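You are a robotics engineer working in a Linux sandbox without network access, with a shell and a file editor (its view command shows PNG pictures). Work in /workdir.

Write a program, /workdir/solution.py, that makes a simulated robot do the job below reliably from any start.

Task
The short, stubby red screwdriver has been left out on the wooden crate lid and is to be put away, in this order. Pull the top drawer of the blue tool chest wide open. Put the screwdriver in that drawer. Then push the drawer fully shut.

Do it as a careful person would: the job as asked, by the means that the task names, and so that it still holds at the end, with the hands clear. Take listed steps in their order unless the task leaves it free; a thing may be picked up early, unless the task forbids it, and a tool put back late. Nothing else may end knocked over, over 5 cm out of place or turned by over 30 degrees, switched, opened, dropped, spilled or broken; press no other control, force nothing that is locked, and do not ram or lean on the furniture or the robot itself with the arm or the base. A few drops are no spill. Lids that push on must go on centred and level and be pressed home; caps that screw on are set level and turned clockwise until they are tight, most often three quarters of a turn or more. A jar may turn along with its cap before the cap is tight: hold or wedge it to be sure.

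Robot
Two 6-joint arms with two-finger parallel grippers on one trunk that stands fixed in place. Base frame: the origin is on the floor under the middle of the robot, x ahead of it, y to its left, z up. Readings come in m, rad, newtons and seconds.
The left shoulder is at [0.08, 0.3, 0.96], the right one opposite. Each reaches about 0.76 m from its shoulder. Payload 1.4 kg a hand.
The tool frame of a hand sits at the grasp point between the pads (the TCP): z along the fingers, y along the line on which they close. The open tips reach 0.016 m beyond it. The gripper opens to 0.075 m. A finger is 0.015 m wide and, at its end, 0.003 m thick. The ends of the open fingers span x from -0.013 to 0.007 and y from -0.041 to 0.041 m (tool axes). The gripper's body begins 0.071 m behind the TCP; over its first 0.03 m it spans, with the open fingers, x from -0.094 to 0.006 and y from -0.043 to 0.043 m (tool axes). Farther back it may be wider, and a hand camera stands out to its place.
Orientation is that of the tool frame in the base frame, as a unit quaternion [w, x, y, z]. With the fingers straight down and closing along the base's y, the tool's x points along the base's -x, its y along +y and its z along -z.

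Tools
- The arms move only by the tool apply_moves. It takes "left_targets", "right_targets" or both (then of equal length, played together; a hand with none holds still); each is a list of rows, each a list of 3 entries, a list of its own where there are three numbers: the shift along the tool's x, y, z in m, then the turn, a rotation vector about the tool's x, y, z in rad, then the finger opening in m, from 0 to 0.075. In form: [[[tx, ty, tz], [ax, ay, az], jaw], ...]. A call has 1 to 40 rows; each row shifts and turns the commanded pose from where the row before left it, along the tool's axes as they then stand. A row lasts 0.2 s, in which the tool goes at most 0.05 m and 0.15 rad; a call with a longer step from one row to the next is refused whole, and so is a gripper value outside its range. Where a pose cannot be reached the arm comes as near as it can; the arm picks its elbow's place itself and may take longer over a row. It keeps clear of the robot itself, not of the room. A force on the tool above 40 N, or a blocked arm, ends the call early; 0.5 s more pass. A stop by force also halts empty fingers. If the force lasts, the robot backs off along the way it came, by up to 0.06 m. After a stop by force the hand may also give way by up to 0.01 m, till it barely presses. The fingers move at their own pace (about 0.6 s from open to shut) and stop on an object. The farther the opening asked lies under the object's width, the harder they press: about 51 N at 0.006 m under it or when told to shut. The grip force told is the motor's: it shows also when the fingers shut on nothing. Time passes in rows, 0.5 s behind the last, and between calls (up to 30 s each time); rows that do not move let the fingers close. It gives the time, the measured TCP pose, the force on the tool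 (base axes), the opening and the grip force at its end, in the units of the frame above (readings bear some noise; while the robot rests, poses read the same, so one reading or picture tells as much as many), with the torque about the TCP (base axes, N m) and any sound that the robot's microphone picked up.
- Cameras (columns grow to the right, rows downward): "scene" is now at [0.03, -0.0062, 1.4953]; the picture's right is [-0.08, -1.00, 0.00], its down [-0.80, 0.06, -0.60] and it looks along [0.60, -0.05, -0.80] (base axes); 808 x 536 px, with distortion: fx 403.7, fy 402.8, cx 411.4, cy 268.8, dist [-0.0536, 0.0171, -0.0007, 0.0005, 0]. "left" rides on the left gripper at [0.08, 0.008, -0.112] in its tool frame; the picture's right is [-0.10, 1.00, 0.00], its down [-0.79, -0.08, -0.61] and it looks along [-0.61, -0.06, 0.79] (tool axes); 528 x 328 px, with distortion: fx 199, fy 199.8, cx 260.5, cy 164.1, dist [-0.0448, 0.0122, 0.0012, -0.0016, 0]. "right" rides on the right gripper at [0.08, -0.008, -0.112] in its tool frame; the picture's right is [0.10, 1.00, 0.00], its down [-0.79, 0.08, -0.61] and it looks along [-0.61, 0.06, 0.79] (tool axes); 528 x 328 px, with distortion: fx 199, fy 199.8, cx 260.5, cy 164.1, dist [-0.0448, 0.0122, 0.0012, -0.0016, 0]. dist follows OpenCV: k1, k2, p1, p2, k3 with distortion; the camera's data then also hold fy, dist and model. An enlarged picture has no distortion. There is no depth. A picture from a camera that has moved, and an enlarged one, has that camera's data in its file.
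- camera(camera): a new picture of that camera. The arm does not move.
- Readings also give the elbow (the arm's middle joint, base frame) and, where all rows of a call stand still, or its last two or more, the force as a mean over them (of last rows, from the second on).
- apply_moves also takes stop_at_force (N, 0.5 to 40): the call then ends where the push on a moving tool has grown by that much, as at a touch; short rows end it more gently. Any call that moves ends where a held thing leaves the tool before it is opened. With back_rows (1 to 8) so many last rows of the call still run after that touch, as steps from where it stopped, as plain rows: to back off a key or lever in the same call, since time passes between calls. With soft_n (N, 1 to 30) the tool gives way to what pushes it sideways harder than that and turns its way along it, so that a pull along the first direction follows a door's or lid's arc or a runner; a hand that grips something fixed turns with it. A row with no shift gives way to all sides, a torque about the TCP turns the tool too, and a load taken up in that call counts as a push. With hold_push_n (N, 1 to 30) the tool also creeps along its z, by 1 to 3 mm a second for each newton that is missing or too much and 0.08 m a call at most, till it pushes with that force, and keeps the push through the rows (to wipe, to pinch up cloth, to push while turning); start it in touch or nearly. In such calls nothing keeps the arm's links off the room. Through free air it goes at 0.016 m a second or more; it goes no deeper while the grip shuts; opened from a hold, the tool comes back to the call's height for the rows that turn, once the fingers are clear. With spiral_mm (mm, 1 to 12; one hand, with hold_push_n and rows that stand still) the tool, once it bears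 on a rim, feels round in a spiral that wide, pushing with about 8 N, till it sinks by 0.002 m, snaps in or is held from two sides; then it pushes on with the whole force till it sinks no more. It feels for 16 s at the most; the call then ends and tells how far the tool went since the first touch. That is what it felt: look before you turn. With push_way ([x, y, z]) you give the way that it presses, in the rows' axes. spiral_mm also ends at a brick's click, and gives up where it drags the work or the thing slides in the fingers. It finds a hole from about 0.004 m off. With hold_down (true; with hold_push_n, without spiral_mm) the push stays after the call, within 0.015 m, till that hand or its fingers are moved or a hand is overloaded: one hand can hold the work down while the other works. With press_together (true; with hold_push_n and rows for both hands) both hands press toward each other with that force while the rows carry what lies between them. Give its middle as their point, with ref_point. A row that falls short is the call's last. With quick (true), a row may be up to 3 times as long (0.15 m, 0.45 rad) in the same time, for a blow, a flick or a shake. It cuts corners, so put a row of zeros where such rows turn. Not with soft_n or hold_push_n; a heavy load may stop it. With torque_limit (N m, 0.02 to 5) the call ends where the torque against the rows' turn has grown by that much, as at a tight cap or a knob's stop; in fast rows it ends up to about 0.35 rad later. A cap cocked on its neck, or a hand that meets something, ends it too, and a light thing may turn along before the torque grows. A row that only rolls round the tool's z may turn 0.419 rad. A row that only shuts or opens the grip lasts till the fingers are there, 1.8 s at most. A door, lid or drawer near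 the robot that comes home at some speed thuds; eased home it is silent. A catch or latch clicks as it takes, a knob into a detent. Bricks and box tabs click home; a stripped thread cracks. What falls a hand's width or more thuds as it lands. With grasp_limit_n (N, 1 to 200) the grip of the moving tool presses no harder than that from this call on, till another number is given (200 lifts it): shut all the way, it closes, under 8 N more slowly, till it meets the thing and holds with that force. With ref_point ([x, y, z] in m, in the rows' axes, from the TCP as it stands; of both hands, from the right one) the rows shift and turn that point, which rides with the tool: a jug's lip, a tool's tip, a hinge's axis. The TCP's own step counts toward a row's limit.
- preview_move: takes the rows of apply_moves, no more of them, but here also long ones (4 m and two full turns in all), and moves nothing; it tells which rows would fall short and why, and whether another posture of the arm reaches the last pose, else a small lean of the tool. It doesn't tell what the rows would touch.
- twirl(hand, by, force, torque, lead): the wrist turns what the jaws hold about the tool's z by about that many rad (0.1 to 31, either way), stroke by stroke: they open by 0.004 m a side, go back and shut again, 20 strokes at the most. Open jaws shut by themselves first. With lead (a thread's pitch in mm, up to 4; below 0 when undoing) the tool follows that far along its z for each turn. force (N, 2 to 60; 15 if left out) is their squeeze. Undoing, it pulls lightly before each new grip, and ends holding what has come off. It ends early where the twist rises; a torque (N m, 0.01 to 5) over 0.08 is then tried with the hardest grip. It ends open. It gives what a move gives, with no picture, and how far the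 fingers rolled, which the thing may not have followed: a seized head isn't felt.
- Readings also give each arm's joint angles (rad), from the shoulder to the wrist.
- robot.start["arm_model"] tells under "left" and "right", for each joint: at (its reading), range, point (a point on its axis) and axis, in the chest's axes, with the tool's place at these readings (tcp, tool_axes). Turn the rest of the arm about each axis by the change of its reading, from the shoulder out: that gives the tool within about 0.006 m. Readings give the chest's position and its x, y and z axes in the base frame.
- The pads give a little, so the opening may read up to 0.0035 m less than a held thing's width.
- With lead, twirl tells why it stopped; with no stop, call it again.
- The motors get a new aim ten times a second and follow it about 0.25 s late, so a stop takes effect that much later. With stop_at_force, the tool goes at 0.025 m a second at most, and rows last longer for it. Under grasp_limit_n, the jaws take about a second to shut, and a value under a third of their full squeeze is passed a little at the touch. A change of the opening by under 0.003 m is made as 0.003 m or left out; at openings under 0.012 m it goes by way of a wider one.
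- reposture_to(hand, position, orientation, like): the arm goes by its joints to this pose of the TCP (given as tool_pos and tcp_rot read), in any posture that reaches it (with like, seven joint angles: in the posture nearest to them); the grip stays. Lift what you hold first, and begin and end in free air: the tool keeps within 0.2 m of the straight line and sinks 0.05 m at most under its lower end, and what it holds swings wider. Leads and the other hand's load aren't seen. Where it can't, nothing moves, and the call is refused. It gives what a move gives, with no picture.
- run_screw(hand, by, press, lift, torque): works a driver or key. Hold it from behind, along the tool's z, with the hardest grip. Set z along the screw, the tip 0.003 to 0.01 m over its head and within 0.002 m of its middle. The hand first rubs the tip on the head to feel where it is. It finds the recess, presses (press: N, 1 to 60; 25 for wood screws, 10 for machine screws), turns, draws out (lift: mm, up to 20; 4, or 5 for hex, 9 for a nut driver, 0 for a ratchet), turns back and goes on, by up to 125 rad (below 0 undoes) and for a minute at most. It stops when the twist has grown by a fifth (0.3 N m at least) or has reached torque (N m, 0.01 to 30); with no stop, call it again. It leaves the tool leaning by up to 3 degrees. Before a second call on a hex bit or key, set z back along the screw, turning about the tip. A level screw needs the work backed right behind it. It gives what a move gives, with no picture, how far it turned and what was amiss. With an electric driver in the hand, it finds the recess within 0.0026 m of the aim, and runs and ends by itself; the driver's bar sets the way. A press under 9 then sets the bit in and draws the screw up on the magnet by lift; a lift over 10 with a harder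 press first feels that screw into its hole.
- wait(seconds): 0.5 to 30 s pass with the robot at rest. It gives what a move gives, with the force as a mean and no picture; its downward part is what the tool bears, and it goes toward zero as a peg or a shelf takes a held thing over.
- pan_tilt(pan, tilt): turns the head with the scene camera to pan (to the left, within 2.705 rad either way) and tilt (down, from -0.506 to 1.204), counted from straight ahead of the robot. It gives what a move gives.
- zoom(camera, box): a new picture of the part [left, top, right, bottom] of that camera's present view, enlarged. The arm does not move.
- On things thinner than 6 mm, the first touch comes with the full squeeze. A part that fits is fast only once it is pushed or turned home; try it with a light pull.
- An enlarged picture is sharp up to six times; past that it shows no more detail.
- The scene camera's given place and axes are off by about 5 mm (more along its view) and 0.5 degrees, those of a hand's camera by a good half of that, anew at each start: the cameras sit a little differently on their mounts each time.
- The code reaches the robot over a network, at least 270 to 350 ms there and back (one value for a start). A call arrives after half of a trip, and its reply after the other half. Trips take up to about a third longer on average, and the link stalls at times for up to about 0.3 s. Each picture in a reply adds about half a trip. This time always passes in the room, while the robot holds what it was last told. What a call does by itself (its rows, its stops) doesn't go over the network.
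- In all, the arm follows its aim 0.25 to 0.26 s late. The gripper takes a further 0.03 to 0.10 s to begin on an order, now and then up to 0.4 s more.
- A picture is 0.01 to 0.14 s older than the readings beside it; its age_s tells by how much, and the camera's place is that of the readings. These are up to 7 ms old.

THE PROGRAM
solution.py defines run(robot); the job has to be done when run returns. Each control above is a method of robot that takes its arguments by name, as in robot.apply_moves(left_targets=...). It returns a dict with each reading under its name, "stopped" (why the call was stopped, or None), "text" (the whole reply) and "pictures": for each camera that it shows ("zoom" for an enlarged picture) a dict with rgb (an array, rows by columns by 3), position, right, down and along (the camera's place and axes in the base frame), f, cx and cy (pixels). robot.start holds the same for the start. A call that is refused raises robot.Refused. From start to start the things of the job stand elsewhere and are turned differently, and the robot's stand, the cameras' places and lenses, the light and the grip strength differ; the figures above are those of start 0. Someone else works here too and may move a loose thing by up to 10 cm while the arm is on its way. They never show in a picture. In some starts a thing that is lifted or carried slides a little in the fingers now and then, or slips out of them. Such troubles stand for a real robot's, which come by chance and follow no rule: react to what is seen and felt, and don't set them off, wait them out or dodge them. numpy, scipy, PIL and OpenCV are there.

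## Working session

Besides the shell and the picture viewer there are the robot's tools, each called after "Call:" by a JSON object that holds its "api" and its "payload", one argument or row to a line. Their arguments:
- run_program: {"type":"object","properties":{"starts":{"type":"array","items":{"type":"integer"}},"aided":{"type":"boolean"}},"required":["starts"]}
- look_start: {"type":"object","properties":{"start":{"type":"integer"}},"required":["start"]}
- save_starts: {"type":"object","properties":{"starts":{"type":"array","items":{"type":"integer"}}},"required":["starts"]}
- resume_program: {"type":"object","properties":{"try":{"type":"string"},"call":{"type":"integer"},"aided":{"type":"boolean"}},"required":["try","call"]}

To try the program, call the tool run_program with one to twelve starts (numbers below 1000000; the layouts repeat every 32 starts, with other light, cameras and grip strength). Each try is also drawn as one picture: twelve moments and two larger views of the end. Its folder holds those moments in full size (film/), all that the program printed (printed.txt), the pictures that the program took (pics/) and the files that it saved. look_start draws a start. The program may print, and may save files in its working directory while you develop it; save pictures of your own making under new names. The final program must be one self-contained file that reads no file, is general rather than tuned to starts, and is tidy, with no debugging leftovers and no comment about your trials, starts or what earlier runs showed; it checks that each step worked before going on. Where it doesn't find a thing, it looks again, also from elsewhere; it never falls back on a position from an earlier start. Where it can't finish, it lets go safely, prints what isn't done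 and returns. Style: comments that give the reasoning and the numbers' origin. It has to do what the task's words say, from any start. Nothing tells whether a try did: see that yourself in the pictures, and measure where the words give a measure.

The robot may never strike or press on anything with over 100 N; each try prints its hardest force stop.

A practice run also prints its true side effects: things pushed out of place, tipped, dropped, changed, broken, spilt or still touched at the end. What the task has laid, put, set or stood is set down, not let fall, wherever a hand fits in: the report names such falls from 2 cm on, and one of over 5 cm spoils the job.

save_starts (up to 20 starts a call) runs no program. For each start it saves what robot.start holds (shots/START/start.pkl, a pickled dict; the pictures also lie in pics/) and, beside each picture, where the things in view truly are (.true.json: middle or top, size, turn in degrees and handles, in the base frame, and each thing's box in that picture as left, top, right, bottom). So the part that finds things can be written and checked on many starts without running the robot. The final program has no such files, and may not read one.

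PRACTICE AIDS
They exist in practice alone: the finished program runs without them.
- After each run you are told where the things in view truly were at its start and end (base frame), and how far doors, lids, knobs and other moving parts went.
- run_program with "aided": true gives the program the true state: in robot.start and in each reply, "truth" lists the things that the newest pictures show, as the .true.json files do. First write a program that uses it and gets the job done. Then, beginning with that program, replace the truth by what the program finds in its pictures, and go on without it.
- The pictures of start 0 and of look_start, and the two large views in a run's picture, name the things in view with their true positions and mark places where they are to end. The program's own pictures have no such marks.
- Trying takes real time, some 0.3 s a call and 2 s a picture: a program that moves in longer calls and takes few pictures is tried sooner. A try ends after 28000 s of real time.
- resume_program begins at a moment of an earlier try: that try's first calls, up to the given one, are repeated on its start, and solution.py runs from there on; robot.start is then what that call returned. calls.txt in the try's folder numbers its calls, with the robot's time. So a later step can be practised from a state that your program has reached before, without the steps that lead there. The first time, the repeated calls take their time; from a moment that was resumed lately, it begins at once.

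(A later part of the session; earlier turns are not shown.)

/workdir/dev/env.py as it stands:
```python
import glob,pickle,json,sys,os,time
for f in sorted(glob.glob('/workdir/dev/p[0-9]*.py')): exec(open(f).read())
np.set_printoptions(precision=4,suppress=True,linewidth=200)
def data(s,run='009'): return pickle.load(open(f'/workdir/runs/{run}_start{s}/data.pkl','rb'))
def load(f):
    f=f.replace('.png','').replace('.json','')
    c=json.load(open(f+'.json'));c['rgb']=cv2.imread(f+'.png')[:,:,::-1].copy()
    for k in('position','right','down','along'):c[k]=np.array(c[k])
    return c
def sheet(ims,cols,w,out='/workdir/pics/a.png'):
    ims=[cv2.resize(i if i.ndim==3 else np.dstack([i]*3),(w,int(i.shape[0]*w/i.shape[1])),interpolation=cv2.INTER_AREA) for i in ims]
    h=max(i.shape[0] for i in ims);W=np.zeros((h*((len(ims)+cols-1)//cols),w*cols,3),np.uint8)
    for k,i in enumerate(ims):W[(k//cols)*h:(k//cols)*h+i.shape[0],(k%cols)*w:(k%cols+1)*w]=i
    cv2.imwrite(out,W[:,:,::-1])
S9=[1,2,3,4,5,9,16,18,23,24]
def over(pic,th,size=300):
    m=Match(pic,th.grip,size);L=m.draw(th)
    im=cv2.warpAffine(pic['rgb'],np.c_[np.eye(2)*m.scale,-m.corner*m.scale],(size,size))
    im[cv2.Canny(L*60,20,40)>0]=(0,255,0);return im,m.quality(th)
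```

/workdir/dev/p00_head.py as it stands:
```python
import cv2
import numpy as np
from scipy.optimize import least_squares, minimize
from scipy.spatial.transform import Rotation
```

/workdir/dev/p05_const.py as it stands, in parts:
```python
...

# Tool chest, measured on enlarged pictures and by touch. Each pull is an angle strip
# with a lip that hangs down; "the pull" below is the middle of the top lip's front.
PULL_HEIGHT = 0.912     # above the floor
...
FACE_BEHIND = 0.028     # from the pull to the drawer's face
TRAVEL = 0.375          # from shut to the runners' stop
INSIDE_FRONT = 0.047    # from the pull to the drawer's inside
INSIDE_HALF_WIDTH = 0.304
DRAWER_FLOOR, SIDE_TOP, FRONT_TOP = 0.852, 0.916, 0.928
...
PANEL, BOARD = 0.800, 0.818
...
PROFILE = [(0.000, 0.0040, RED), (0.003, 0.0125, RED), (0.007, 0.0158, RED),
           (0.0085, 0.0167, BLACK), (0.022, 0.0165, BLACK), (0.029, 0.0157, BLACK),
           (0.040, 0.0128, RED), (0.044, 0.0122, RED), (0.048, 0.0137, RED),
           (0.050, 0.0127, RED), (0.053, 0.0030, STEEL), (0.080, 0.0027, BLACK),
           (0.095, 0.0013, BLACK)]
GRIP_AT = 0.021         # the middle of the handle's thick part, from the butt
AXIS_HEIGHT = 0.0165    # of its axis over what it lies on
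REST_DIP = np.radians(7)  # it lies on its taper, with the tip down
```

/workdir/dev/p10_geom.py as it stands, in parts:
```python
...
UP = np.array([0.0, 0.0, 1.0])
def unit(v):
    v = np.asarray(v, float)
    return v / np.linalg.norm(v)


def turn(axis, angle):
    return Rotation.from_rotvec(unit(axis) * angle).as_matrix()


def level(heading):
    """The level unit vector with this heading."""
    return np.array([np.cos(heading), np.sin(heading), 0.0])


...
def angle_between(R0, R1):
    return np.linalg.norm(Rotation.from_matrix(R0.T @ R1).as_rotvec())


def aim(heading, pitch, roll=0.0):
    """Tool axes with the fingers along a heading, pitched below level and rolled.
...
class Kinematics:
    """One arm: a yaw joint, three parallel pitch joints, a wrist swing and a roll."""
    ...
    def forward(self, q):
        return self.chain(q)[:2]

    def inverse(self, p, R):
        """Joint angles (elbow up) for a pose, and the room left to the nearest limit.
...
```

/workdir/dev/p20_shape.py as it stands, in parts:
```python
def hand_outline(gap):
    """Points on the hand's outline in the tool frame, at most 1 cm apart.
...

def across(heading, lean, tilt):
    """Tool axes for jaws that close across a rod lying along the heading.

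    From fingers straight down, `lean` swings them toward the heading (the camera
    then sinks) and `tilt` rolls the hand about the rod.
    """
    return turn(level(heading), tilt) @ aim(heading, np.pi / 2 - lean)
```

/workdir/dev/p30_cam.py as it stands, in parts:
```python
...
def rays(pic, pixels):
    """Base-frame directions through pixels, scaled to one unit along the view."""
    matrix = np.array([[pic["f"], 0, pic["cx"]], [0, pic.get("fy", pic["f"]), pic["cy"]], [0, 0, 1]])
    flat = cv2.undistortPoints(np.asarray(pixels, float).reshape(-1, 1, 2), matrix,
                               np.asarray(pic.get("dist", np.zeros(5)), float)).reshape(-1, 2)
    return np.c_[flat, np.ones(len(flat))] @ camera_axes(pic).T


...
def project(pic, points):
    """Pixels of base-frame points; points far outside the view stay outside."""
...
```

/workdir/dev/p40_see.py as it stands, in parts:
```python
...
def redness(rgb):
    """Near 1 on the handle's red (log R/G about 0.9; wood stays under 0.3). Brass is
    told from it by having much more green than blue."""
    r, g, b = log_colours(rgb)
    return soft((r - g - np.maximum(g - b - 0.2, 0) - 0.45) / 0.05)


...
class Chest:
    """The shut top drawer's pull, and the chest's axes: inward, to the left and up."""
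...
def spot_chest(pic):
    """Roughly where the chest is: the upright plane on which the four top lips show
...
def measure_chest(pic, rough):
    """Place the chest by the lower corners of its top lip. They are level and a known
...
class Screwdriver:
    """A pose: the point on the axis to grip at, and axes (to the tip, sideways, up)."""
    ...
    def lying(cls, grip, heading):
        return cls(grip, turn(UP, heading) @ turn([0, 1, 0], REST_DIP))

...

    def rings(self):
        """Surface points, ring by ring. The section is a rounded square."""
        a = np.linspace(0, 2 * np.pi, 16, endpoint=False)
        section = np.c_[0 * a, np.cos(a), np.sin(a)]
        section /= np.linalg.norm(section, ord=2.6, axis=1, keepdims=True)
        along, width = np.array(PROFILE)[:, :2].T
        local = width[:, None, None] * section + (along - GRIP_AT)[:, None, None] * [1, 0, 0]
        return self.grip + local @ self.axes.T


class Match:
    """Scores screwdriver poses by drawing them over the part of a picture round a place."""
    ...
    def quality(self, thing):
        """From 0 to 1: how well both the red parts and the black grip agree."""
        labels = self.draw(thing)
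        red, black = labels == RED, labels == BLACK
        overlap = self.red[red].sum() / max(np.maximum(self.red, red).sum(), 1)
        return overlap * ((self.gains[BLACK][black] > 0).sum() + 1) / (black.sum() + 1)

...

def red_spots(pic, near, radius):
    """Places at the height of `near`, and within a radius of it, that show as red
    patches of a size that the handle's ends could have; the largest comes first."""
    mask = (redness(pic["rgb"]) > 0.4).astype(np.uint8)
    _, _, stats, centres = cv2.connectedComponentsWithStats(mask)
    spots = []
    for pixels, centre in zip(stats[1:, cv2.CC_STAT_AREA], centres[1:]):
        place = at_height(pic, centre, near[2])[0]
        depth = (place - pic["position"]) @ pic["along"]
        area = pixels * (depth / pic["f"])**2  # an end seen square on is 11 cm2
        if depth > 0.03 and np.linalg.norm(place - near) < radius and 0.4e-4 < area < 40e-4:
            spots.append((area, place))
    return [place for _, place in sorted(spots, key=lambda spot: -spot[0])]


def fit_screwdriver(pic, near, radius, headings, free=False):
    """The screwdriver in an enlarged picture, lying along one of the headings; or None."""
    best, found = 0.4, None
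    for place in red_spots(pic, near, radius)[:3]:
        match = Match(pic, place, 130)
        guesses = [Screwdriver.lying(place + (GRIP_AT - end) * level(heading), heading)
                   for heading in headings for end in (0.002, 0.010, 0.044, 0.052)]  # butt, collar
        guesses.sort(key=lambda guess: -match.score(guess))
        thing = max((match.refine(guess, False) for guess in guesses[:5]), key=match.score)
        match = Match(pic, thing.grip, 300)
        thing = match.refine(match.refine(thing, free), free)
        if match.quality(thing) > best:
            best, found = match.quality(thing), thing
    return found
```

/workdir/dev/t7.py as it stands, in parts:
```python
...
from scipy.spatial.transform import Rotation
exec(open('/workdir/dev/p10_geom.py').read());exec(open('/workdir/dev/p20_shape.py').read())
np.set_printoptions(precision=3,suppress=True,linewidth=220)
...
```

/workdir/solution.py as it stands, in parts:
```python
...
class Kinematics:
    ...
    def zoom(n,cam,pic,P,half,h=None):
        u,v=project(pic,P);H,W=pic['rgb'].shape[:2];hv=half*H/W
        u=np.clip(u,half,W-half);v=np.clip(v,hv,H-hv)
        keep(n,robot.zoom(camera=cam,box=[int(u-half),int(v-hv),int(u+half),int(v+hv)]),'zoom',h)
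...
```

```bash
cd /workdir; cat > dev/p50_arm.py <<'E'


# ---------------------------------------------------------------- moving

class Arm:
    """Moves one arm. Rows count from the commanded pose, so that is kept here beside
    the measured one (p, R), which trails it by up to a centimetre."""

    def __init__(self, robot, hand):
        self.robot, self.hand = robot, hand
        self.kinematics = Kinematics(robot.start, hand)
        self.read(robot.start)
        self.command, self.jaw = (self.p, self.R), WIDE
        self.load = np.zeros((0, 3))  # the outline of what it holds, in the tool frame

    def read(self, reply):
        self.p = np.array(reply[f"{self.hand}_tool_pos"])
        self.R = Rotation.from_quat(np.roll(reply[f"{self.hand}_tcp_rot"], -1)).as_matrix()
        self.force = np.array(reply[f"{self.hand}_force"])
        self.gap = reply[f"{self.hand}_finger_gap"]

    def play(self, poses, step=0.03, **options):
        """Run straight from pose to pose, in rows of at most this step and 0.12 rad.
        False if the robot cut the move short."""
        rows, (p, R) = [], self.command
        for goal, axes in poses:
            spin = Rotation.from_matrix(R.T @ axes).as_rotvec()
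            count = int(max(np.linalg.norm(goal - p) / step, np.linalg.norm(spin) / 0.12)) + 1
            for _ in range(count):
                rows.append([(R.T @ (goal - p) / count).tolist(), (spin / count).tolist(), self.jaw])
                R = R @ Rotation.from_rotvec(spin / count).as_matrix()
            p, R = goal, axes
        for first in range(0, len(rows), 40):
            reply = self.robot.apply_moves(**{f"{self.hand}_targets": rows[first:first + 40]},
                                           **options)
            self.read(reply)
            trace(self, p, reply)  # DBG
            if reply["stopped"] or "out of reach" in reply["text"]:
                # The command is then set back to where the tool got.
                self.command = self.p, R if angle_between(R, self.R) < 0.04 else self.R
                return False
        self.command = p, R
        return True

    def shift(self, by, **options):
        return self.play([(self.command[0] + by, self.command[1])], **options)

    def set_jaws(self, opening):
        self.jaw = float(opening)
        self.play([self.command] * 4)  # they take 0.6 s and may start 0.5 s late

    def travel(self, p, R, floor):
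        """Go to a pose by turning the joints evenly, which can't leave their ranges. On
        the way the shoulder lifts the hand and its load till they clear the floor given."""
        outline = np.vstack([hand_outline(self.jaw), self.load])
        first, last = (self.kinematics.inverse(*pose)[0] for pose in (self.command, (p, R)))
        poses = []
        for q in np.linspace(first, last, int(abs(last - first).max() / 0.06) + 2):
            pose = self.kinematics.forward(q)
            while lowest(outline, *pose) < floor and q[1] > first[1] - 1:
                q[1] -= 0.01
                pose = self.kinematics.forward(q)
            poses.append(pose)
        return self.play(poses + [(p, R)])

    def home_in(self, p, tolerance=0.002, tries=4):
        """Add what is missing to the command till the tool is measured at this place."""
        for _ in range(tries):
            if np.linalg.norm(p - self.p) < tolerance or not self.shift(p - self.p, step=0.01):
                break

    def feel(self, expected, way, beyond, **options):
        """Creep along the line through the expected place of touch, at most this far
        beyond it. True if something stopped the hand.

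        Friction hides a light touch in the force readings, but the soft joints show it:
        three steps then bring less than one. The hand has to be moving this way already,
        for friction also holds it for a while where it turns back.
        """
        along = [(self.p - expected) @ way]
        while along[-1] < beyond:
            aside = self.p - expected - along[-1] * way
            self.shift(CREEP * way - 0.5 * aside * (np.linalg.norm(aside) > 0.0015), **options)
            along.append((self.p - expected) @ way)
            if len(along) > 3 and along[-1] - along[-4] < CREEP:
                return True
        return False
E
cat > dev/p60_plan.py <<'E'


# ---------------------------------------------------------------- planning

def plan_pinch(kinematics, chest):
    """Where along the pull, and with which tool axes, one hand can follow the whole stroke.

    The jaws close upright on the strip. Nearly level fingers and a place near the middle
    are preferred; the arm must stretch for the shut drawer and fold for the open one.
    """
    options = []
    for aside, heading, pitch in product(np.arange(-0.24, 0.25, 0.02), np.radians([0, 10, 20]),
                                         np.radians(np.arange(4, 25, 4))):
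        p = chest.pull + aside * chest.left
        R = aim(chest.heading + heading, pitch, -np.pi / 2)
        room = min(kinematics.inverse(p - out * chest.inward, R)[1]
                   for out in np.linspace(-0.012, TRAVEL + 0.015, 6))
        options.append((pitch + 0.4 * heading + 0.3 * abs(aside) + 7 * max(0, 0.08 - room), p, R))
    return min(options, key=lambda option: option[0])[1:]


class Grasp:
    """A way to take the lying screwdriver, `along` its axis from the handle's middle.

    The jaws may be `skew` to the axis (shutting turns it straight), and the hand may lean
    and tilt to reach farther. `p` is the TCP once shut, `touch` where the open tips meet
    the lid, and `back` the way out, which keeps the handle between the fingers.
    """

    def __init__(self, thing, flip, skew, lean, tilt, along):
        heading = thing.heading + flip + skew
        self.choice = flip, skew, lean, tilt, along
        self.R = across(heading, lean, tilt)
        self.width = 2 * np.interp(GRIP_AT + along, *np.array(PROFILE)[:, :2].T)
        self.gap = min(WIDE, 0.056 + 0.022 * abs(skew) + 0.012 * abs(tilt))
        self.surface = thing.grip[2] - AXIS_HEIGHT
        normal = turn(level(heading), tilt) @ UP
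        self.back = unit(normal - self.R[:, 2])
        p = thing.grip + along * thing.axes[:, 0] - self.R @ PAD
        sunk = self.surface + 0.001 - lowest(finger_tips(self.width), p, self.R)
        self.p = p + max(sunk, 0) * normal / normal[2]
        self.touch = self.p + (self.surface - lowest(finger_tips(self.gap), self.p, self.R)) * UP
        self.hover = self.touch + HOVER * self.back


def plan_grasp(kinematics, thing, present=None):
    """The plainest grasp within reach, or None; if tool axes are given, one near them.

    Costs are in degrees of tilt, which is what most weakens the hold.
    """
    outline = hand_outline(0.06)
    body = outline[outline[:, 2] < -0.03]
    options = []
    for along in (0, -0.006, 0.012, 0.025, 0.05):  # handle, then collar, then shaft
        for flip, skew, lean, tilt in product((0, 180), range(-30, 31, 15), range(-30, 51, 5),
                                              range(-35, 36, 5)):
            cost = (abs(tilt) + max(abs(tilt) - 25, 0) + 0.3 * abs(lean) + 0.45 * abs(skew)
                    + 700 * abs(along) + flip / 30)
            options.append((cost, np.radians([flip, skew, lean, tilt]), along))
    best, found = np.inf, None
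    for cost, angles, along in sorted(options, key=lambda option: option[0]):
        if cost >= best:
            break
        grasp = Grasp(thing, *angles, along)
        room = kinematics.inverse(grasp.touch, grasp.R)[1]
        if room < 0.01:
            continue
        room = min(room, kinematics.inverse(grasp.hover, grasp.R)[1] + 0.03)
        clear = lowest(body, grasp.touch, grasp.R) - max(grasp.surface, BOARD - 0.01) - 0.01
        cost += 400 * max(0, 0.08 - room) + 1500 * max(0, 0.02 - clear)
        if present is not None:
            cost += 15 * angle_between(present, grasp.R)
        if room > 0.01 and clear > 0 and cost < best:
            best, found = cost, grasp
    return found


class Landing:
    """A tool pose that lays the held screwdriver on a surface, its handle over a place.

    `dip` and `tilt` turn it from the way it rests; it then has `fall` left to settle by.
    """

    def __init__(self, held, place, heading, dip=0.0, tilt=0.0):
        self.R = (turn(UP, heading) @ turn([1, 0, 0], tilt) @ turn([0, 1, 0], REST_DIP + dip)
                  @ held.axes.T)
        self.p = place - self.R @ held.grip
        bearing = np.vstack([held.rings().reshape(-1, 3), finger_tips(RELEASE)])
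        rise = place[2] - lowest(bearing, self.p, self.R)
        self.p = self.p + rise * UP
        self.fall = rise - AXIS_HEIGHT
        self.back = unit(0.6 * UP - self.R[:, 2])
        self.rest = Screwdriver.lying(place + AXIS_HEIGHT * UP, heading)


def plan_regrasp(kinematics, held, places):
    """Where to lay the screwdriver so that it can be taken again from straight above
    with its shaft away from the camera; None if nowhere. Earlier places are preferred."""
    best, found = 0.02, None
    for rank, place in enumerate(places):
        for heading in np.radians(np.arange(0, 360, 10)):
            landing = Landing(held, place, heading)
            again = Grasp(landing.rest, 0, 0, 0, 0, 0)
            room = min(kinematics.inverse(*pose)[1] for pose in (
                (landing.p, landing.R), (landing.p + HOVER * landing.back, landing.R),
                (again.touch, again.R), (again.hover, again.R)))
            if min(room, 0.4) - 0.02 * rank > best:
                best, found = min(room, 0.4) - 0.02 * rank, landing
    return found


def plan_stow(kinematics, held, chest, out):
    """The landing in the near left corner of the drawer, drawn `out` so far, that keeps
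    the hand farthest from the rim. Gives it with that distance less what else is amiss.

    The corner may be at the end of the arm's reach, where only a hand that is tilted
    well over gets to the floor. So all five freedoms are searched.
    """
    corner = chest.pull + (INSIDE_FRONT - out) * chest.inward + INSIDE_HALF_WIDTH * chest.left
    corner[2] = DRAWER_FLOOR
    outline = np.vstack([hand_outline(RELEASE), held.rings()[:, ::4].reshape(-1, 3)])

    def landing(v):
        return Landing(held, corner + 0.1 * (v[0] * chest.inward - v[1] * chest.left), *v[2:])

    def merit(v):
        pose, clear, room = landing(v), np.inf, np.inf
        points = outline @ pose.R.T
        for back in (0, 0.04, 0.08, 0.12):  # on the way in as well
            p = pose.p + back * pose.back
            x, y, z = ((points + p - corner) @ chest.axes).T + [[0], [0], [DRAWER_FLOOR]]
            clear = min(clear, np.maximum(z - FRONT_TOP, x).min(), np.maximum(z - SIDE_TOP, -y).min())
            room = min(room, kinematics.inverse(p, pose.R)[1])
        return (min(clear, 0.035) - 0.5 * max(0, 0.06 - room) - max(0, pose.fall - 0.008)
                - 0.1 * max(0, abs(v[4]) - 0.95) - 0.1 * max(0, abs(v[3]) - 0.35))

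    def cost(v):  # among equals, the most upright
        return 0.003 * (v[3]**2 + v[4]**2) - merit(v)

    seeds = sorted((np.array([*place, heading, 0, tilt]) for place, heading, tilt in product(
        [(0.7, 0.7), (1.2, 0.5), (0.6, 1.3)], np.radians(np.arange(0, 360, 30)),
        (-0.8, -0.4, 0, 0.4, 0.8))), key=cost)
    best = min((minimize(cost, v, method="Nelder-Mead", options={
        "initial_simplex": v + np.r_[np.zeros((1, 5)), 0.2 * np.eye(5)], "maxfev": 350})
        for v in seeds[:8]), key=lambda result: result.fun).x
    return landing(best), merit(best)
E
python3 - <<'E'
s=open('/workdir/dev/p20_shape.py').read()
s="\n\n"+s.replace('''def across(heading''','''def finger_tips(gap):
    """The outer corners of the fingers' ends in the tool frame."""
    return np.array([(x, y, 0.016) for x in (-0.010, 0.007)
                     for y in (-gap / 2 - 0.003, gap / 2 + 0.003)])


def lowest(points, p, R):
    """The height of the lowest of these tool-frame points with the tool at a pose."""
    return p[2] + (points @ R[2]).min()


def across(heading''')
open('/workdir/dev/p20_shape.py','w').write(s)
s=open('/workdir/dev/p05_const.py').read()
s+='''
# The hand.
WIDE = 0.075            # the gripper's full opening
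RELEASE = 0.044         # frees the 33 mm handle without spreading far
PAD = np.array([-0.002, 0.0, 0.007])  # on the handle's axis: the tips reach 9 mm past it
HOVER = 0.06            # from here the hand's camera sees the whole screwdriver
CREEP = 0.003           # one step when feeling; about 1 N downward on these soft joints
'''
open('/workdir/dev/p05_const.py','w').write(s)
s=open('/workdir/dev/p00_head.py').read()
open('/workdir/dev/p00_head.py','w').write("from itertools import product\n\n"+s)
s=open('/workdir/dev/p40_see.py').read()
a=s.index('def red_spots(');b=s.index('def fit_screwdriver(')
s=s[:a]+'''def red_spots(pic, near, radius):
    """Places within a radius of `near`, and at about its height, that show as red
    patches of a size that the handle's ends could have; the largest comes first."""
    mask = (redness(pic["rgb"]) > 0.4).astype(np.uint8)
    _, _, stats, centres = cv2.connectedComponentsWithStats(mask)
    weights = np.array([1, 1, radius / 0.02])**2  # the height is known to 2 cm
    spots = []
    for pixels, ray in zip(stats[1:, cv2.CC_STAT_AREA], rays(pic, centres)[1:]):
        depth = (weights * ray) @ (near - pic["position"]) / ((weights * ray) @ ray)
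        place = pic["position"] + depth * ray
        area = pixels * (depth / pic["f"])**2  # the butt seen square on is 9 cm2
        if depth > 0.03 and np.linalg.norm(place - near) < radius and 0.4e-4 < area < 40e-4:
            spots.append((area, place))
    return [place for _, place in sorted(spots, key=lambda spot: -spot[0])]


'''+s[b:]
open('/workdir/dev/p40_see.py','w').write(s)
E
cat > dev/t21.py <<'E'
exec(open('/workdir/dev/env.py').read())
st=pickle.load(open('shots/0/start.pkl','rb'));K=Kinematics(st,'left');KR=Kinematics(st,'right');r=np.radians
def truth(s,name):
    for f in sorted(glob.glob(f'shots/{s}/pics/*.true.json')):
        T=json.load(open(f));T=T if isinstance(T,list) else T['things']
        t=[t for t in T if name in t['name']]
        if t: return t[0]
def inhand(th,p,R):
    a=R.T@th.axes[:,0];a[1]=0;a=unit(a);up=unit(np.cross(a,[0,1,0]));up*=-np.sign(up[2])
    g=R.T@(th.grip-p);g[1]=0
    return Screwdriver(g,np.c_[a,np.cross(up,a),up])
for s in range(32):
    t=truth(s,'stubby')
    if not t: continue
    c=Chest(np.array(truth(s,'top tool chest drawer')['handles'][0]),0)
    th=Screwdriver.lying(np.array(t['handles'][0]),r(t['yaw']))
    t0=time.time();g=plan_grasp(K,th);t1=time.time()
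    if g is None: print(s,'NO GRASP');continue
    held=inhand(th,g.p,g.R);L,m=plan_stow(K,held,c,TRAVEL);t2=time.time()
    rest=plan_regrasp(K,held,[np.array([0.39,0.42,BOARD])])
    g2=plan_grasp(K,rest.rest);L2,m2=plan_stow(K,inhand(rest.rest,g2.p,g2.R),c,TRAVEL)
    print(s,c.pull[:2],'r %.3f'%np.linalg.norm(th.grip[:2]-K.base[:2]),np.round(np.degrees(g.choice[:4])),g.choice[4],'room %.2f'%K.inverse(g.touch,g.R)[1],'direct %.3f fall %.3f'%(m,L.fall),'| rest hd %.0f'%np.degrees(rest.rest.heading),np.round(np.degrees(g2.choice[:4])),'%.3f fall %.3f'%(m2,L2.fall),np.round(L2.p,2),'%.1f %.1fs'%(t1-t0,t2-t1))
E
python3 dev/t21.py
```

```text
0 [ 0.798 -0.36 ] r 0.613 [ 0.  0.  5. 25.] 0 room 0.22 direct 0.009 fall 0.007 | rest hd 0 [0. 0. 0. 0.] 0.011 fall 0.009 [ 0.6  -0.1   0.88] 0.2 0.8s
1 [ 0.798 -0.21 ] r 0.646 [ 0.  0. 40.  0.] 0 room 0.12 direct 0.026 fall 0.016 | rest hd 0 [0. 0. 0. 0.] 0.035 fall 0.004 [0.6  0.03 0.88] 0.0 1.0s
2 [ 0.798 -0.26 ] r 0.638 [ 0.  0. -5. 25.] 0 room 0.07 direct 0.034 fall 0.005 | rest hd 100 [0. 0. 0. 0.] 0.034 fall 0.006 [ 0.61 -0.02  0.88] 0.4 1.4s
3 [ 0.798 -0.26 ] r 0.629 [180.  15.  40.   5.] 0 room 0.15 direct 0.019 fall 0.005 | rest hd 120 [0. 0. 0. 0.] 0.034 fall 0.006 [ 0.61 -0.02  0.88] 0.4 1.1s
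4 [ 0.798 -0.36 ] r 0.654 [ 0.  0.  0. 30.] 0 room 0.08 direct 0.012 fall 0.007 | rest hd 70 [0. 0. 0. 0.] 0.011 fall 0.009 [ 0.6  -0.1   0.88] 0.6 1.1s
5 [ 0.798 -0.26 ] r 0.620 [180.   0.  35.   0.] 0 room 0.13 direct 0.021 fall 0.006 | rest hd 120 [0. 0. 0. 0.] 0.034 fall 0.006 [ 0.61 -0.02  0.88] 0.1 0.9s
7 [ 0.748 -0.21 ] r 0.602 [180.   0.  40.   0.] 0 room 0.12 direct 0.035 fall 0.003 | rest hd 120 [0. 0. 0. 0.] 0.035 fall 0.002 [0.52 0.03 0.88] 0.1 1.1s
8 [ 0.748 -0.26 ] r 0.598 [180.   0.  40.   0.] 0 room 0.14 direct 0.024 fall 0.006 | rest hd 120 [0. 0. 0. 0.] 0.035 fall 0.003 [ 0.55 -0.02  0.88] 0.1 1.1s
9 [ 0.798 -0.21 ] r 0.654 [180.  30.  45.   5.] 0 room 0.13 direct 0.033 fall 0.009 | rest hd 120 [0. 0. 0. 0.] 0.035 fall 0.004 [0.6  0.03 0.88] 0.7 1.1s
10 [ 0.798 -0.26 ] r 0.581 [ 0.  0. 10. 15.] 0 room 0.09 direct 0.034 fall 0.006 | rest hd 0 [0. 0. 0. 0.] 0.034 fall 0.006 [ 0.61 -0.02  0.88] 0.1 1.0s
11 [ 0.798 -0.26 ] r 0.650 [ 0.  0. 40.  0.] 0 room 0.08 direct 0.022 fall 0.015 | rest hd 0 [0. 0. 0. 0.] 0.034 fall 0.006 [ 0.61 -0.02  0.88] 0.0 1.0s
12 [ 0.798 -0.36 ] r 0.597 [  0. -15.  40.   0.] 0 room 0.11 direct 0.008 fall 0.008 | rest hd 0 [0. 0. 0. 0.] 0.011 fall 0.009 [ 0.6  -0.1   0.88] 0.1 1.0s
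13 [ 0.798 -0.26 ] r 0.614 [ 0.  0. 35.  0.] 0 room 0.22 direct 0.027 fall 0.014 | rest hd 0 [0. 0. 0. 0.] 0.034 fall 0.006 [ 0.61 -0.02  0.88] 0.0 1.0s
14 [ 0.798 -0.26 ] r 0.604 [  0.   0.   0. -20.] 0 room 0.10 direct 0.035 fall 0.006 | rest hd 50 [0. 0. 0. 0.] 0.034 fall 0.006 [ 0.61 -0.02  0.88] 0.1 1.0s
15 [ 0.798 -0.21 ] r 0.600 [ 0.  0. 35.  0.] 0 room 0.08 direct 0.029 fall 0.013 | rest hd 0 [0. 0. 0. 0.] 0.035 fall 0.004 [0.6  0.03 0.88] 0.0 0.9s
16 [ 0.798 -0.36 ] r 0.713 [180.   0.  45.  -5.] 0.05 room 0.12 direct 0.014 fall 0.003 | rest hd -90 [0. 0. 0. 0.] 0.011 fall 0.009 [ 0.6  -0.1   0.88] 1.3 1.0s
17 [ 0.798 -0.21 ] r 0.633 [180.   0.  40.   0.] 0 room 0.18 direct 0.034 fall 0.009 | rest hd 120 [0. 0. 0. 0.] 0.035 fall 0.004 [0.6  0.03 0.88] 0.1 1.0s
19 [ 0.798 -0.21 ] r 0.618 [ 0.  0. 40.  0.] 0 room 0.15 direct 0.026 fall 0.016 | rest hd 0 [0. 0. 0. 0.] 0.035 fall 0.004 [0.6  0.03 0.88] 0.0 0.9s
20 [ 0.798 -0.26 ] r 0.662 [180.   0.  45.   0.] 0 room 0.10 direct 0.019 fall 0.009 | rest hd -90 [0. 0. 0. 0.] 0.034 fall 0.006 [ 0.61 -0.02  0.88] 0.2 0.9s
21 [ 0.798 -0.21 ] r 0.615 [ 0.  0. 40.  5.] 0 room 0.15 direct 0.026 fall 0.016 | rest hd 0 [0. 0. 0. 0.] 0.035 fall 0.004 [0.6  0.03 0.88] 0.1 0.9s
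23 [ 0.698 -0.26 ] r 0.628 [180.   0.  35.   0.] 0 room 0.09 direct 0.035 fall 0.006 | rest hd 120 [0. 0. 0. 0.] 0.035 fall 0.002 [ 0.47 -0.02  0.88] 0.0 0.9s
24 [ 0.748 -0.21 ] r 0.542 [  0.   0.   0. -10.] 0 room 0.22 direct 0.035 fall 0.002 | rest hd 0 [0. 0. 0. 0.] 0.035 fall 0.002 [0.52 0.03 0.88] 0.0 1.0s
25 [ 0.748 -0.26 ] r 0.569 [ 0.  0. 30.  5.] 0 room 0.10 direct 0.033 fall 0.010 | rest hd 0 [0. 0. 0. 0.] 0.035 fall 0.003 [ 0.55 -0.02  0.88] 0.0 1.0s
27 [ 0.798 -0.26 ] r 0.647 [  0. -30.  45. -10.] 0 room 0.14 direct 0.022 fall 0.015 | rest hd 0 [0. 0. 0. 0.] 0.034 fall 0.006 [ 0.61 -0.02  0.88] 0.6 0.9s
29 [ 0.798 -0.26 ] r 0.631 [ 0.  0. 40.  0.] -0.006 room 0.08 direct 0.024 fall 0.015 | rest hd 0 [0. 0. 0. 0.] 0.034 fall 0.006 [ 0.61 -0.02  0.88] 0.1 0.9s
30 [ 0.798 -0.26 ] r 0.626 [180.   0.  40.   0.] 0 room 0.21 direct 0.018 fall 0.005 | rest hd 120 [0. 0. 0. 0.] 0.034 fall 0.006 [ 0.61 -0.02  0.88] 0.1 0.9s
31 [ 0.748 -0.26 ] r 0.562 [  0.   0.  15. -10.] 0 room 0.10 direct 0.035 fall 0.003 | rest hd 0 [0. 0. 0. 0.] 0.035 fall 0.003 [ 0.55 -0.02  0.88] 0.0 0.9s
```

```bash
cd /workdir; sed -i 's/return (min(clear, 0.035) - 0.5 \* max(0, 0.06 - room) - max(0, pose.fall - 0.008)/return (min(clear, 0.028) - 0.5 * max(0, 0.06 - room) - 1.5 * max(0, pose.fall - 0.008)/' dev/p60_plan.py
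cat > dev/t22.py <<'E'
exec(open('/workdir/dev/t21.py').read().split('for s in range')[0])
for pull in ([0.798,-0.36],[0.798,-0.26]):
  c=Chest(np.array([*pull,0.912]),0)
  for along in (0,0.025,0.05):
   for flip in (0,180):
    for lean in ((-15,0,15,30,45) if along==0 else (45,)):
        th=Screwdriver.lying(np.array([0.6,0.3,0.8165]),0);g=Grasp(th,r(flip),0,r(lean),0,along)
        L,m=plan_stow(K,inhand(th,g.p,g.R),c,TRAVEL)
        ax=L.R@inhand(th,g.p,g.R).axes
        print(pull,along,flip,lean,'merit %.3f fall %.3f'%(m,L.fall),np.round(L.p,3),'hd %.0f dip %.0f tilt %.0f'%(np.degrees(L.rest.heading),-np.degrees(np.arcsin(ax[2,0]))-7,np.degrees(np.arcsin(ax[2,1]))),'room %.2f'%K.inverse(L.p,L.R)[1])
E
python3 dev/t22.py
```

```text
[0.798, -0.36] 0 0 -15 merit 0.009 fall 0.009 [ 0.57  -0.204  0.883] hd 69 dip -4 tilt -49 room 0.06
[0.798, -0.36] 0 0 0 merit 0.011 fall 0.009 [ 0.598 -0.102  0.882] hd -94 dip -10 tilt 47 room 0.06
[0.798, -0.36] 0 0 15 merit 0.011 fall 0.009 [ 0.59  -0.092  0.882] hd -88 dip -0 tilt 47 room 0.06
[0.798, -0.36] 0 0 30 merit 0.010 fall 0.008 [ 0.581 -0.092  0.881] hd -84 dip 7 tilt 40 room 0.06
[0.798, -0.36] 0 0 45 merit 0.005 fall 0.013 [ 0.567 -0.102  0.886] hd -89 dip 16 tilt 31 room 0.06
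[0.798, -0.36] 0 180 -15 merit 0.008 fall 0.009 [ 0.619 -0.148  0.881] hd 40 dip 7 tilt -51 room 0.06
[0.798, -0.36] 0 180 0 merit 0.007 fall 0.009 [ 0.619 -0.132  0.882] hd 46 dip -5 tilt -49 room 0.06
[0.798, -0.36] 0 180 15 merit 0.008 fall 0.009 [ 0.62  -0.145  0.881] hd 43 dip -12 tilt -51 room 0.07
[0.798, -0.36] 0 180 30 merit 0.002 fall 0.009 [ 0.591 -0.135  0.882] hd 66 dip -13 tilt -43 room 0.06
[0.798, -0.36] 0 180 45 merit 0.001 fall 0.008 [ 0.59  -0.126  0.881] hd 72 dip -18 tilt -39 room 0.06
[0.798, -0.36] 0.025 0 45 merit -0.004 fall 0.006 [ 0.554 -0.237  0.879] hd -87 dip -12 tilt 37 room 0.08
[0.798, -0.36] 0.025 180 45 merit 0.005 fall 0.003 [ 0.561 -0.104  0.881] hd 95 dip -18 tilt -31 room 0.06
[0.798, -0.36] 0.05 0 45 merit -0.003 fall 0.005 [ 0.569 -0.23   0.88 ] hd -80 dip -9 tilt 42 room 0.06
[0.798, -0.36] 0.05 180 45 merit 0.014 fall 0.003 [ 0.572 -0.102  0.888] hd 92 dip -18 tilt -33 room 0.06
[0.798, -0.26] 0 0 -15 merit 0.028 fall 0.008 [ 0.572 -0.138  0.883] hd 79 dip 11 tilt -31 room 0.10
[0.798, -0.26] 0 0 0 merit 0.028 fall 0.005 [ 0.586 -0.007  0.879] hd -86 dip -11 tilt 31 room 0.11
[0.798, -0.26] 0 0 15 merit 0.028 fall 0.005 [ 0.597 -0.014  0.879] hd -93 dip 1 tilt 30 room 0.09
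[0.798, -0.26] 0 0 30 merit 0.028 fall 0.008 [ 0.582 -0.011  0.882] hd -84 dip 11 tilt 27 room 0.12
[0.798, -0.26] 0 0 45 merit 0.012 fall 0.016 [ 0.564 -0.014  0.89 ] hd -89 dip 18 tilt 20 room 0.19
[0.798, -0.26] 0 180 -15 merit 0.028 fall 0.008 [ 0.652 -0.048  0.882] hd 39 dip -0 tilt -39 room 0.06
[0.798, -0.26] 0 180 0 merit 0.028 fall 0.007 [ 0.568 -0.124  0.881] hd -128 dip -8 tilt 39 room 0.06
[0.798, -0.26] 0 180 15 merit 0.028 fall 0.006 [ 0.632 -0.066  0.88 ] hd 34 dip -14 tilt -40 room 0.06
[0.798, -0.26] 0 180 30 merit 0.020 fall 0.006 [ 0.58  -0.055  0.879] hd 87 dip -11 tilt -29 room 0.06
[0.798, -0.26] 0 180 45 merit 0.019 fall 0.009 [ 0.588 -0.105  0.881] hd 105 dip -14 tilt -38 room 0.06
[0.798, -0.26] 0.025 0 45 merit 0.015 fall 0.003 [ 0.563 -0.149  0.874] hd -76 dip -6 tilt 18 room 0.18
[0.798, -0.26] 0.025 180 45 merit 0.018 fall 0.003 [ 0.559 -0.028  0.882] hd 91 dip -19 tilt -19 room 0.17
[0.798, -0.26] 0.05 0 45 merit 0.021 fall 0.003 [ 0.57  -0.158  0.876] hd -83 dip -5 tilt 21 room 0.06
[0.798, -0.26] 0.05 180 45 merit 0.025 fall 0.003 [ 0.568 -0.014  0.89 ] hd 92 dip -19 tilt -21 room 0.19
```

```bash
cd /workdir; python3 - <<'E'
s=open('dev/p60_plan.py').read()
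a=s.index('def plan_regrasp');b=s.index('def plan_stow')
open('dev/x_regrasp.py','w').write(s[a:b])
open('dev/p60_plan.py','w').write(s[:a]+s[b:])
s=open('dev/p30_cam.py').read()
open('dev/p30_cam.py','w').write("\n\n# ---------------------------------------------------------------- cameras\n\n"+s)
s=open('dev/p40_see.py').read()
open('dev/p40_see.py','w').write("\n\n# ---------------------------------------------------------------- finding things\n\n"+s)
E
cat > dev/p65_dbg.py <<'E'


LOG = []  # DBG
def note(*a):  # DBG
    LOG.append(" ".join(np.array2string(np.asarray(x), precision=4, suppress_small=True, max_line_width=200) if isinstance(x, (np.ndarray, tuple, list)) else (f"{x:.4f}" if isinstance(x, float) else str(x)) for x in a))  # DBG
    open("log.txt", "a").write(LOG[-1] + "\n")  # DBG
def trace(arm, goal, reply):  # DBG
    note("   ", arm.hand[0], "t%.0f" % reply["t"], "p", arm.p, "lag", np.round((goal - arm.p) * 1000, 1), "F", arm.force, "gap", arm.gap, (reply["stopped"] or "")[:150], "REACH " + reply["text"][reply["text"].index("out of reach"):][:200] if "out of reach" in reply["text"] else "", "SOUND " + str(reply.get("sound")) if reply.get("sound") else "")  # DBG
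def keep(name, pic, thing=None):  # DBG
    im = pic["rgb"].copy()  # DBG
    if thing is not None:  # DBG
        for ring in project(pic, thing.rings()):  # DBG
            cv2.polylines(im, [np.round(ring).astype(np.int32)], True, (0, 255, 0))  # DBG
    cv2.imwrite(f"v{len(LOG):03d}_{name}.png", im[:, :, ::-1])  # DBG
    import pickle  # DBG
    pickle.dump(pic, open(f"v{len(LOG):03d}_{name}.pkl", "wb"))  # DBG
E
cat > dev/p70_job.py <<'E'


# ---------------------------------------------------------------- the job

class Unfinished(Exception):
    """A step can't be done; the message says why."""


class Job:
    """The right hand works the drawer and holds it while the left one fetches."""

    def __init__(self, robot):
        self.robot = robot
        self.left, self.right = Arm(robot, "left"), Arm(robot, "right")
        self.chest = None
        self.shut_at = None  # the right TCP on the pull of the shut drawer
        self.to_do = ["open the drawer", "put the screwdriver in", "shut the drawer"]

    # ---- looking

    def picture(self, camera, pan=None, tilt=None):
        if pan is not None:
            self.robot.pan_tilt(pan=pan, tilt=tilt)
        return self.robot.camera(camera=camera)["pictures"][camera]

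    def enlarged(self, camera, pic, place, radius):
        """A new picture of what lies within a radius of a place that `pic` shows."""
        size = np.array(pic["rgb"].shape[1::-1])
        across_view = 2 * radius * pic["f"] / max((place - pic["position"]) @ pic["along"], 0.05)
        half = size / 2 * np.clip(across_view / size[1], 1 / 6, 1)  # sharp up to six times
        middle = np.clip(project(pic, place), half, size - half)
        box = np.r_[middle - half, middle + half].round().astype(int).tolist()
        return self.robot.zoom(camera=camera, box=box)["pictures"]["zoom"]

    def park(self, arm, heading, floor):
        """Fold an arm in, toward a heading and low enough for the head to see past it."""
        shoulder = np.array([*arm.kinematics.base[:2], 0.95])
        arm.travel(shoulder + 0.34 * level(heading), aim(heading, np.radians(45)), floor)

    def see_chest(self, pan, tilt):
        pic = self.picture("scene", pan, tilt)
        rough = spot_chest(pic)
        note("rough chest", rough and rough.pull)  # DBG
        return rough and measure_chest(self.enlarged("scene", pic, rough.pull, 0.27), rough)

    def find_chest(self):
        for parked, pan, tilt in ((-0.5, -0.3, 0.7), (-0.7, -0.5, 0.6), (-0.7, 0.1, 0.6)):
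            self.park(self.right, parked, OVER_LID)
            chest = self.see_chest(pan, tilt)
            note("chest", chest and chest.pull, chest and chest.heading)  # DBG
            if chest and abs(chest.pull[2] - PULL_HEIGHT) < 0.035:
                self.chest_view = parked, pan, tilt, chest.pull.copy()
                chest.pull[2] = PULL_HEIGHT
                self.chest = chest
                return
        raise Unfinished("the tool chest's top drawer was not found")

    def find_screwdriver(self):
        """The screwdriver on the lid as the head sees it, with the left arm out of the way."""
        lid = self.left.kinematics.base * [1, 1, 0] + (PANEL + AXIS_HEIGHT) * UP
        for parked, pan, tilt in ((1.05, 0.55, 0.85), (-0.1, 0.8, 0.85), (1.3, 0.3, 1.0)):
            self.park(self.left, parked, OVER_RIM if parked < 0 else OVER_LID)
            pic = self.picture("scene", pan, tilt)
            for spot in red_spots(pic, lid, 0.85)[:5]:  # a little more than the arm's reach
                close = self.enlarged("scene", pic, spot, 0.09)
                thing = fit_screwdriver(close, spot, 0.2, ALL_WAYS)
                keep("scene", close, thing)  # DBG
                note("scene", spot, thing and thing.grip, thing and np.degrees(thing.heading))  # DBG
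                if thing:
                    return thing
        raise Unfinished("the screwdriver was not found on the lid")

    def see_close(self, expected, radius):
        """The screwdriver near its expected pose as the left hand's camera sees it, or None.

        Here its size in the picture gives the range, so this pose is relative to the hand
        and free of the errors in the arm's readings.
        """
        close = self.enlarged("left", self.picture("left"), expected.grip, 0.04 + radius)
        thing = fit_screwdriver(close, expected.grip, 0.03 + radius,
                                expected.heading + np.radians([-25, 0, 25]), free=True)
        keep("hand", close, thing)  # DBG
        note("hand sees", thing and thing.grip, thing and (thing.grip - expected.grip) * 1000, thing and np.degrees([thing.heading, np.arcsin(thing.axes[2, 0])]), thing and Match(close, thing.grip, 300).quality(thing))  # DBG
        return thing

    # ---- the drawer

    def drawn_out(self):
        return (self.shut_at - self.right.p) @ self.chest.inward

    def has_pull(self):
        return 0.018 < self.right.gap < 0.036  # the strip is 26 mm high

    def pinch_pull(self, out):
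        """Take the pull of the drawer that stands about this far out."""
        arm, inward = self.right, self.chest.inward
        p, R = plan_pinch(arm.kinematics, self.chest)
        note("pinch", p, R[:, 2])  # DBG
        face = p + (FACE_BEHIND - 0.02 - out) * inward  # the tips reach 2 cm past the TCP
        arm.set_jaws(0.06)
        arm.travel(face - 0.08 * inward, R, 0)
        arm.play([(face - 0.04 * inward, R)], step=0.01)
        arm.home_in(face - 0.028 * inward, tries=1)
        arm.feel(face, inward, 0.03, stop_at_force=15)
        arm.home_in(arm.p - 0.003 * inward, tries=2)  # so that the tips don't scrape the paint
        arm.set_jaws(0)
        note("pinched", arm.p, arm.gap)  # DBG
        return self.has_pull()

    def let_go_of_pull(self):
        self.right.set_jaws(0.06)
        self.right.shift(-min(0.07, TRAVEL + 0.035 - self.drawn_out()) * self.chest.inward, step=0.01)

    def slide_drawer(self, out):
        """Move the pinched drawer to its stop, which is about this far out."""
        arm = self.right
        way = self.chest.inward * np.sign(self.drawn_out() - out)
        stop = self.shut_at - out * self.chest.inward
        for short in (0.05, 0.015):  # the runners take 5 to 15 N
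            if self.has_pull() and (stop - arm.p) @ way > short:
                arm.shift(stop - short * way - arm.p, step=0.015)
        if self.has_pull():
            arm.feel(stop, way, 0.03, stop_at_force=20)
        note("drawer", self.drawn_out(), arm.gap)  # DBG

    def open_drawer(self):
        out = 0
        for _ in range(4):
            if self.pinch_pull(out):
                if self.shut_at is None:
                    self.shut_at = self.right.p
                self.slide_drawer(TRAVEL)
                if self.has_pull() and self.drawn_out() > TRAVEL - 0.02:
                    self.right.shift(0.004 * self.chest.inward)  # ease off the stop
                    return
                out = self.drawn_out() - 0.02
            self.right.set_jaws(0.06)
            self.right.shift(-0.03 * self.chest.inward, step=0.01)
            if self.shut_at is None:
                self.find_chest()
        raise Unfinished("the drawer could not be pulled open")

    def shut_drawer(self):
        parked, pan, tilt, first_seen = self.chest_view
        for _ in range(3):
            if self.has_pull() or self.pinch_pull(max(self.drawn_out(), 0) if self.right.jaw == 0 else 0):
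                self.slide_drawer(0)
            felt_shut = self.has_pull() and self.drawn_out() < 0.006
            self.let_go_of_pull()
            self.park(self.right, parked, 0)
            seen = self.see_chest(pan, tilt)
            note("shut check", felt_shut, seen and (seen.pull - first_seen) * 1000)  # DBG
            if felt_shut:
                return
        raise Unfinished("the drawer could not be pushed fully shut")

    # ---- the screwdriver

    def hover_over(self, thing):
        """Bring the open hand over the screwdriver and see it from there. Gives it with
        the grasp, or None if it isn't where it was expected."""
        arm = self.left
        grasp = plan_grasp(arm.kinematics, thing)
        for _ in range(3):
            if grasp is None:
                return None
            note("grasp", np.degrees(grasp.choice[:4]), grasp.choice[4], grasp.touch)  # DBG
            arm.jaw = grasp.gap
            far = np.linalg.norm(grasp.hover - arm.p) > 0.08
            arm.travel(grasp.hover, grasp.R, OVER_LID if far else BOARD + 0.01)
            thing = self.see_close(thing, 0.05)
            grasp = thing and plan_grasp(arm.kinematics, thing, arm.R)
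            if (grasp and np.linalg.norm(grasp.hover - arm.p) < 0.035
                    and angle_between(grasp.R, arm.R) < 0.3):
                return thing, grasp
        return None

    def pick_up(self, thing, grasp):
        """Lower the open fingers round the handle till they touch the lid, shut them and
        lift. True if the screwdriver came along."""
        arm = self.left
        note("grasp", np.degrees(grasp.choice[:4]), grasp.choice[4], grasp.touch)  # DBG
        arm.jaw = grasp.gap
        above = grasp.touch + 0.010 * grasp.back
        arm.play([(grasp.hover, grasp.R), (above + 0.025 * grasp.back, grasp.R)], step=0.01)
        for back in (0.012, 0):
            arm.home_in(above + back * grasp.back, tries=1)
        touched = arm.feel(grasp.touch, -UP, 0.025)
        note("touch", touched, (arm.p - grasp.touch) * 1000)  # DBG
        seen = self.see_close(thing, 0.02)
        if touched and seen:
            raise_by = grasp.p[2] - grasp.touch[2]
            if raise_by > 0.002:  # tilted fingers rather follow the lid down as they shut
                target = arm.p + raise_by * UP
                arm.shift(3 * CREEP * UP)
                arm.home_in(target)
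            arm.set_jaws(0)
            note("shut on", arm.gap, grasp.width)  # DBG
        if abs(arm.gap - grasp.width) > 0.008 or arm.gap < 0.002:
            arm.set_jaws(grasp.gap)
            arm.play([(grasp.hover, grasp.R)], step=0.01)
            return None
        expected = seen.relative_to(arm.p, arm.R)
        arm.play([(grasp.touch + 0.05 * grasp.back, grasp.R)], step=0.01)
        return self.see_in_hand(expected)

    def holding(self):
        return self.left.jaw == 0 and self.left.gap > 0.002

    def see_in_hand(self, expected):
        """The screwdriver's pose in the tool frame, or None if the fingers are empty."""
        arm = self.left
        if not self.holding():
            return None
        seen = self.see_close(expected.carried_to(arm.p, arm.R), 0.02)
        held = (seen.relative_to(arm.p, arm.R) if seen else expected).between_pads()
        note("held", held.grip, held.axes[:, 0])  # DBG
        arm.load = held.rings().reshape(-1, 3)
        return held

    def stow(self, held):
        """Carry the screwdriver over and lay it in the drawer. False if it got lost."""
        arm = self.left
        for _ in range(3):
            landing, merit = plan_stow(arm.kinematics, held, self.chest, self.drawn_out())
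            note("stow", merit, landing.p, landing.R[:, 2], "fall", landing.fall)  # DBG
            if merit < -0.015:
                raise Unfinished("the drawer's floor is out of reach")
            entry = landing.p + 0.12 * landing.back
            arm.travel(entry, landing.R, OVER_RIM)
            before, held = held, self.see_in_hand(held)
            if held is None:
                return False
            if np.abs(held.rings() - before.rings()).max() < 0.012:
                break  # else it has slid in the fingers, and the plan with it
        above = landing.p + 0.010 * UP
        arm.play([(above + 0.05 * landing.back, landing.R)], step=0.01)
        for back in (0.03, 0.015, 0):
            arm.home_in(above + back * landing.back, tries=1)
        touched = arm.feel(landing.p, -UP, 0.025)
        note("floor", touched, (arm.p - landing.p) * 1000)  # DBG
        keep("down", self.picture("left"))  # DBG
        arm.shift(2 * CREEP * UP)
        arm.set_jaws(arm.gap + RELEASE - 0.033)
        arm.load = np.zeros((0, 3))
        arm.play([(above, landing.R), (entry, landing.R)], step=0.01)
        keep("out", self.picture("left"))  # DBG
        return True

    def lies_in_drawer(self):
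        """Whether the head sees the screwdriver on the open drawer's floor."""
        chest = self.chest
        self.park(self.left, 0.5, OVER_RIM)
        middle = chest.pull + (0.2 - self.drawn_out()) * chest.inward
        middle[2] = DRAWER_FLOOR + AXIS_HEIGHT
        pic = self.picture("scene", np.arctan2(middle[1], middle[0]) / 2, 0.9)
        pic = self.enlarged("scene", pic, middle, 0.22)
        keep("drawer", pic)  # DBG
        for spot in red_spots(pic, middle, 0.4):
            x, y, _ = (spot - middle) @ chest.axes
            note("in drawer", spot)  # DBG
            if abs(x) < 0.18 and abs(y) < INSIDE_HALF_WIDTH + 0.01:
                return True
        return False

    def put_in(self):
        for _ in range(6):
            found = self.hover_over(self.find_screwdriver())
            held = found and self.pick_up(*found)
            if held:
                self.stow(held)
                self.left.load = np.zeros((0, 3))
                if self.lies_in_drawer():
                    return
        raise Unfinished("the screwdriver could not be picked up and carried over")

    def work(self):
        self.park(self.left, 1.05, OVER_LID)
        self.find_chest()
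        for step in (self.open_drawer, self.put_in, self.shut_drawer):
            step()
            self.to_do.pop(0)


def run(robot):
    job = Job(robot)
    try:
        job.work()
    except (Unfinished, robot.Refused) as trouble:
        print(f"Not done: {', '.join(job.to_do)} ({trouble}).")
    else:
        print("The screwdriver is in the top drawer, and the drawer is shut.")
E
python3 - <<'E'
s=open('/workdir/dev/p40_see.py').read()
s=s.replace('''    def rings(self):''','''    def relative_to(self, p, R):
        return Screwdriver(R.T @ (self.grip - p), R.T @ self.axes)

    def carried_to(self, p, R):
        return Screwdriver(p + R @ self.grip, R @ self.axes)

    def between_pads(self):
        """This tool-frame pose as shut jaws force it to be: centred and square to them."""
        ahead = unit(self.axes[:, 0] * [1, 0, 1])
        sideways = np.array([0, -np.sign(ahead[0]), 0])
        return Screwdriver(self.grip * [1, 0, 1], np.c_[ahead, sideways, np.cross(ahead, sideways)])

    def rings(self):''')
open('/workdir/dev/p40_see.py','w').write(s)
s=open('/workdir/dev/p05_const.py').read()
s+='''
# Heights that a travelling hand keeps above: the lid's clutter is up to 5 cm high.
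OVER_LID, OVER_RIM = PANEL + 0.065, FRONT_TOP + 0.02
ALL_WAYS = np.radians(np.arange(0, 360, 15))
'''
open('/workdir/dev/p05_const.py','w').write(s)
E
cat > dev/build.sh <<'E'
#!/bin/bash
# build.sh [final]
cd /workdir
if [ "$1" = final ]; then cat $(ls dev/p[0-9]*.py | grep -v dbg) | grep -v '# DBG$' > solution.py
else cat dev/p[0-9]*.py > solution.py; fi
python3 -c "import ast;ast.parse(open('/workdir/solution.py').read())" && wc -l solution.py
E
chmod +x dev/build.sh; dev/build.sh; python3 -m pyflakes solution.py 2>&1 | head
python3 - <<'E'
exec(open('/workdir/dev/env.py').read())
th=Screwdriver.lying(np.array([0.6,0.3,0.8165]),0.3)
for flip in (0,np.pi):
    g=Grasp(th,flip,0,0.5,0,0);h=th.relative_to(g.p,g.R);print(abs(h.axes-h.between_pads().axes).max())
st=pickle.load(open('/workdir/shots/0/start.pkl','rb'));print(st.keys())
for h,hd in(('left',1.05),('right',-0.5),('right',-0.7)):
    K=Kinematics(st,h);print(K.inverse(np.array([*K.base[:2],0.95])+0.34*level(hd),aim(hd,np.radians(45))))
E
```

```text
976 solution.py
python3.13: No module named pyflakes
4.440892098500626e-16
3.0590786577179653e-16
dict_keys(['stopped', 'text', 't', 'left_tool_pos', 'left_tcp_rot', 'left_force', 'left_moment', 'left_finger_gap', 'left_finger_force', 'left_joint angles', 'left_elbow', 'right_tool_pos', 'right_tcp_rot', 'right_force', 'right_moment', 'right_finger_gap', 'right_finger_force', 'right_joint angles', 'right_elbow', 'chest position', 'chest axes', 'head pan, tilt', 'pictures', 'arm_model'])
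(array([-1.05  , -0.2385,  2.3125,  0.2822,  1.5708, -0.    ]), np.float64(0.741841402734531))
(array([-0.5001, -0.2387,  2.3128,  0.2821,  1.5707, -0.0001]), np.float64(0.7414861585456634))
(array([-0.7001, -0.2387,  2.3128,  0.2821,  1.5707, -0.0001]), np.float64(0.7414861585456634))
```

```bash
cd /workdir; sed -i 's/((-0.5, -0.3, 0.7), (-0.7, -0.5, 0.6), (-0.7, 0.1, 0.6))/((0, -0.3, 0.7), (-0.3, -0.5, 0.6), (-0.3, 0.1, 0.6))/' dev/p70_job.py; dev/build.sh
```

```text
976 solution.py
```

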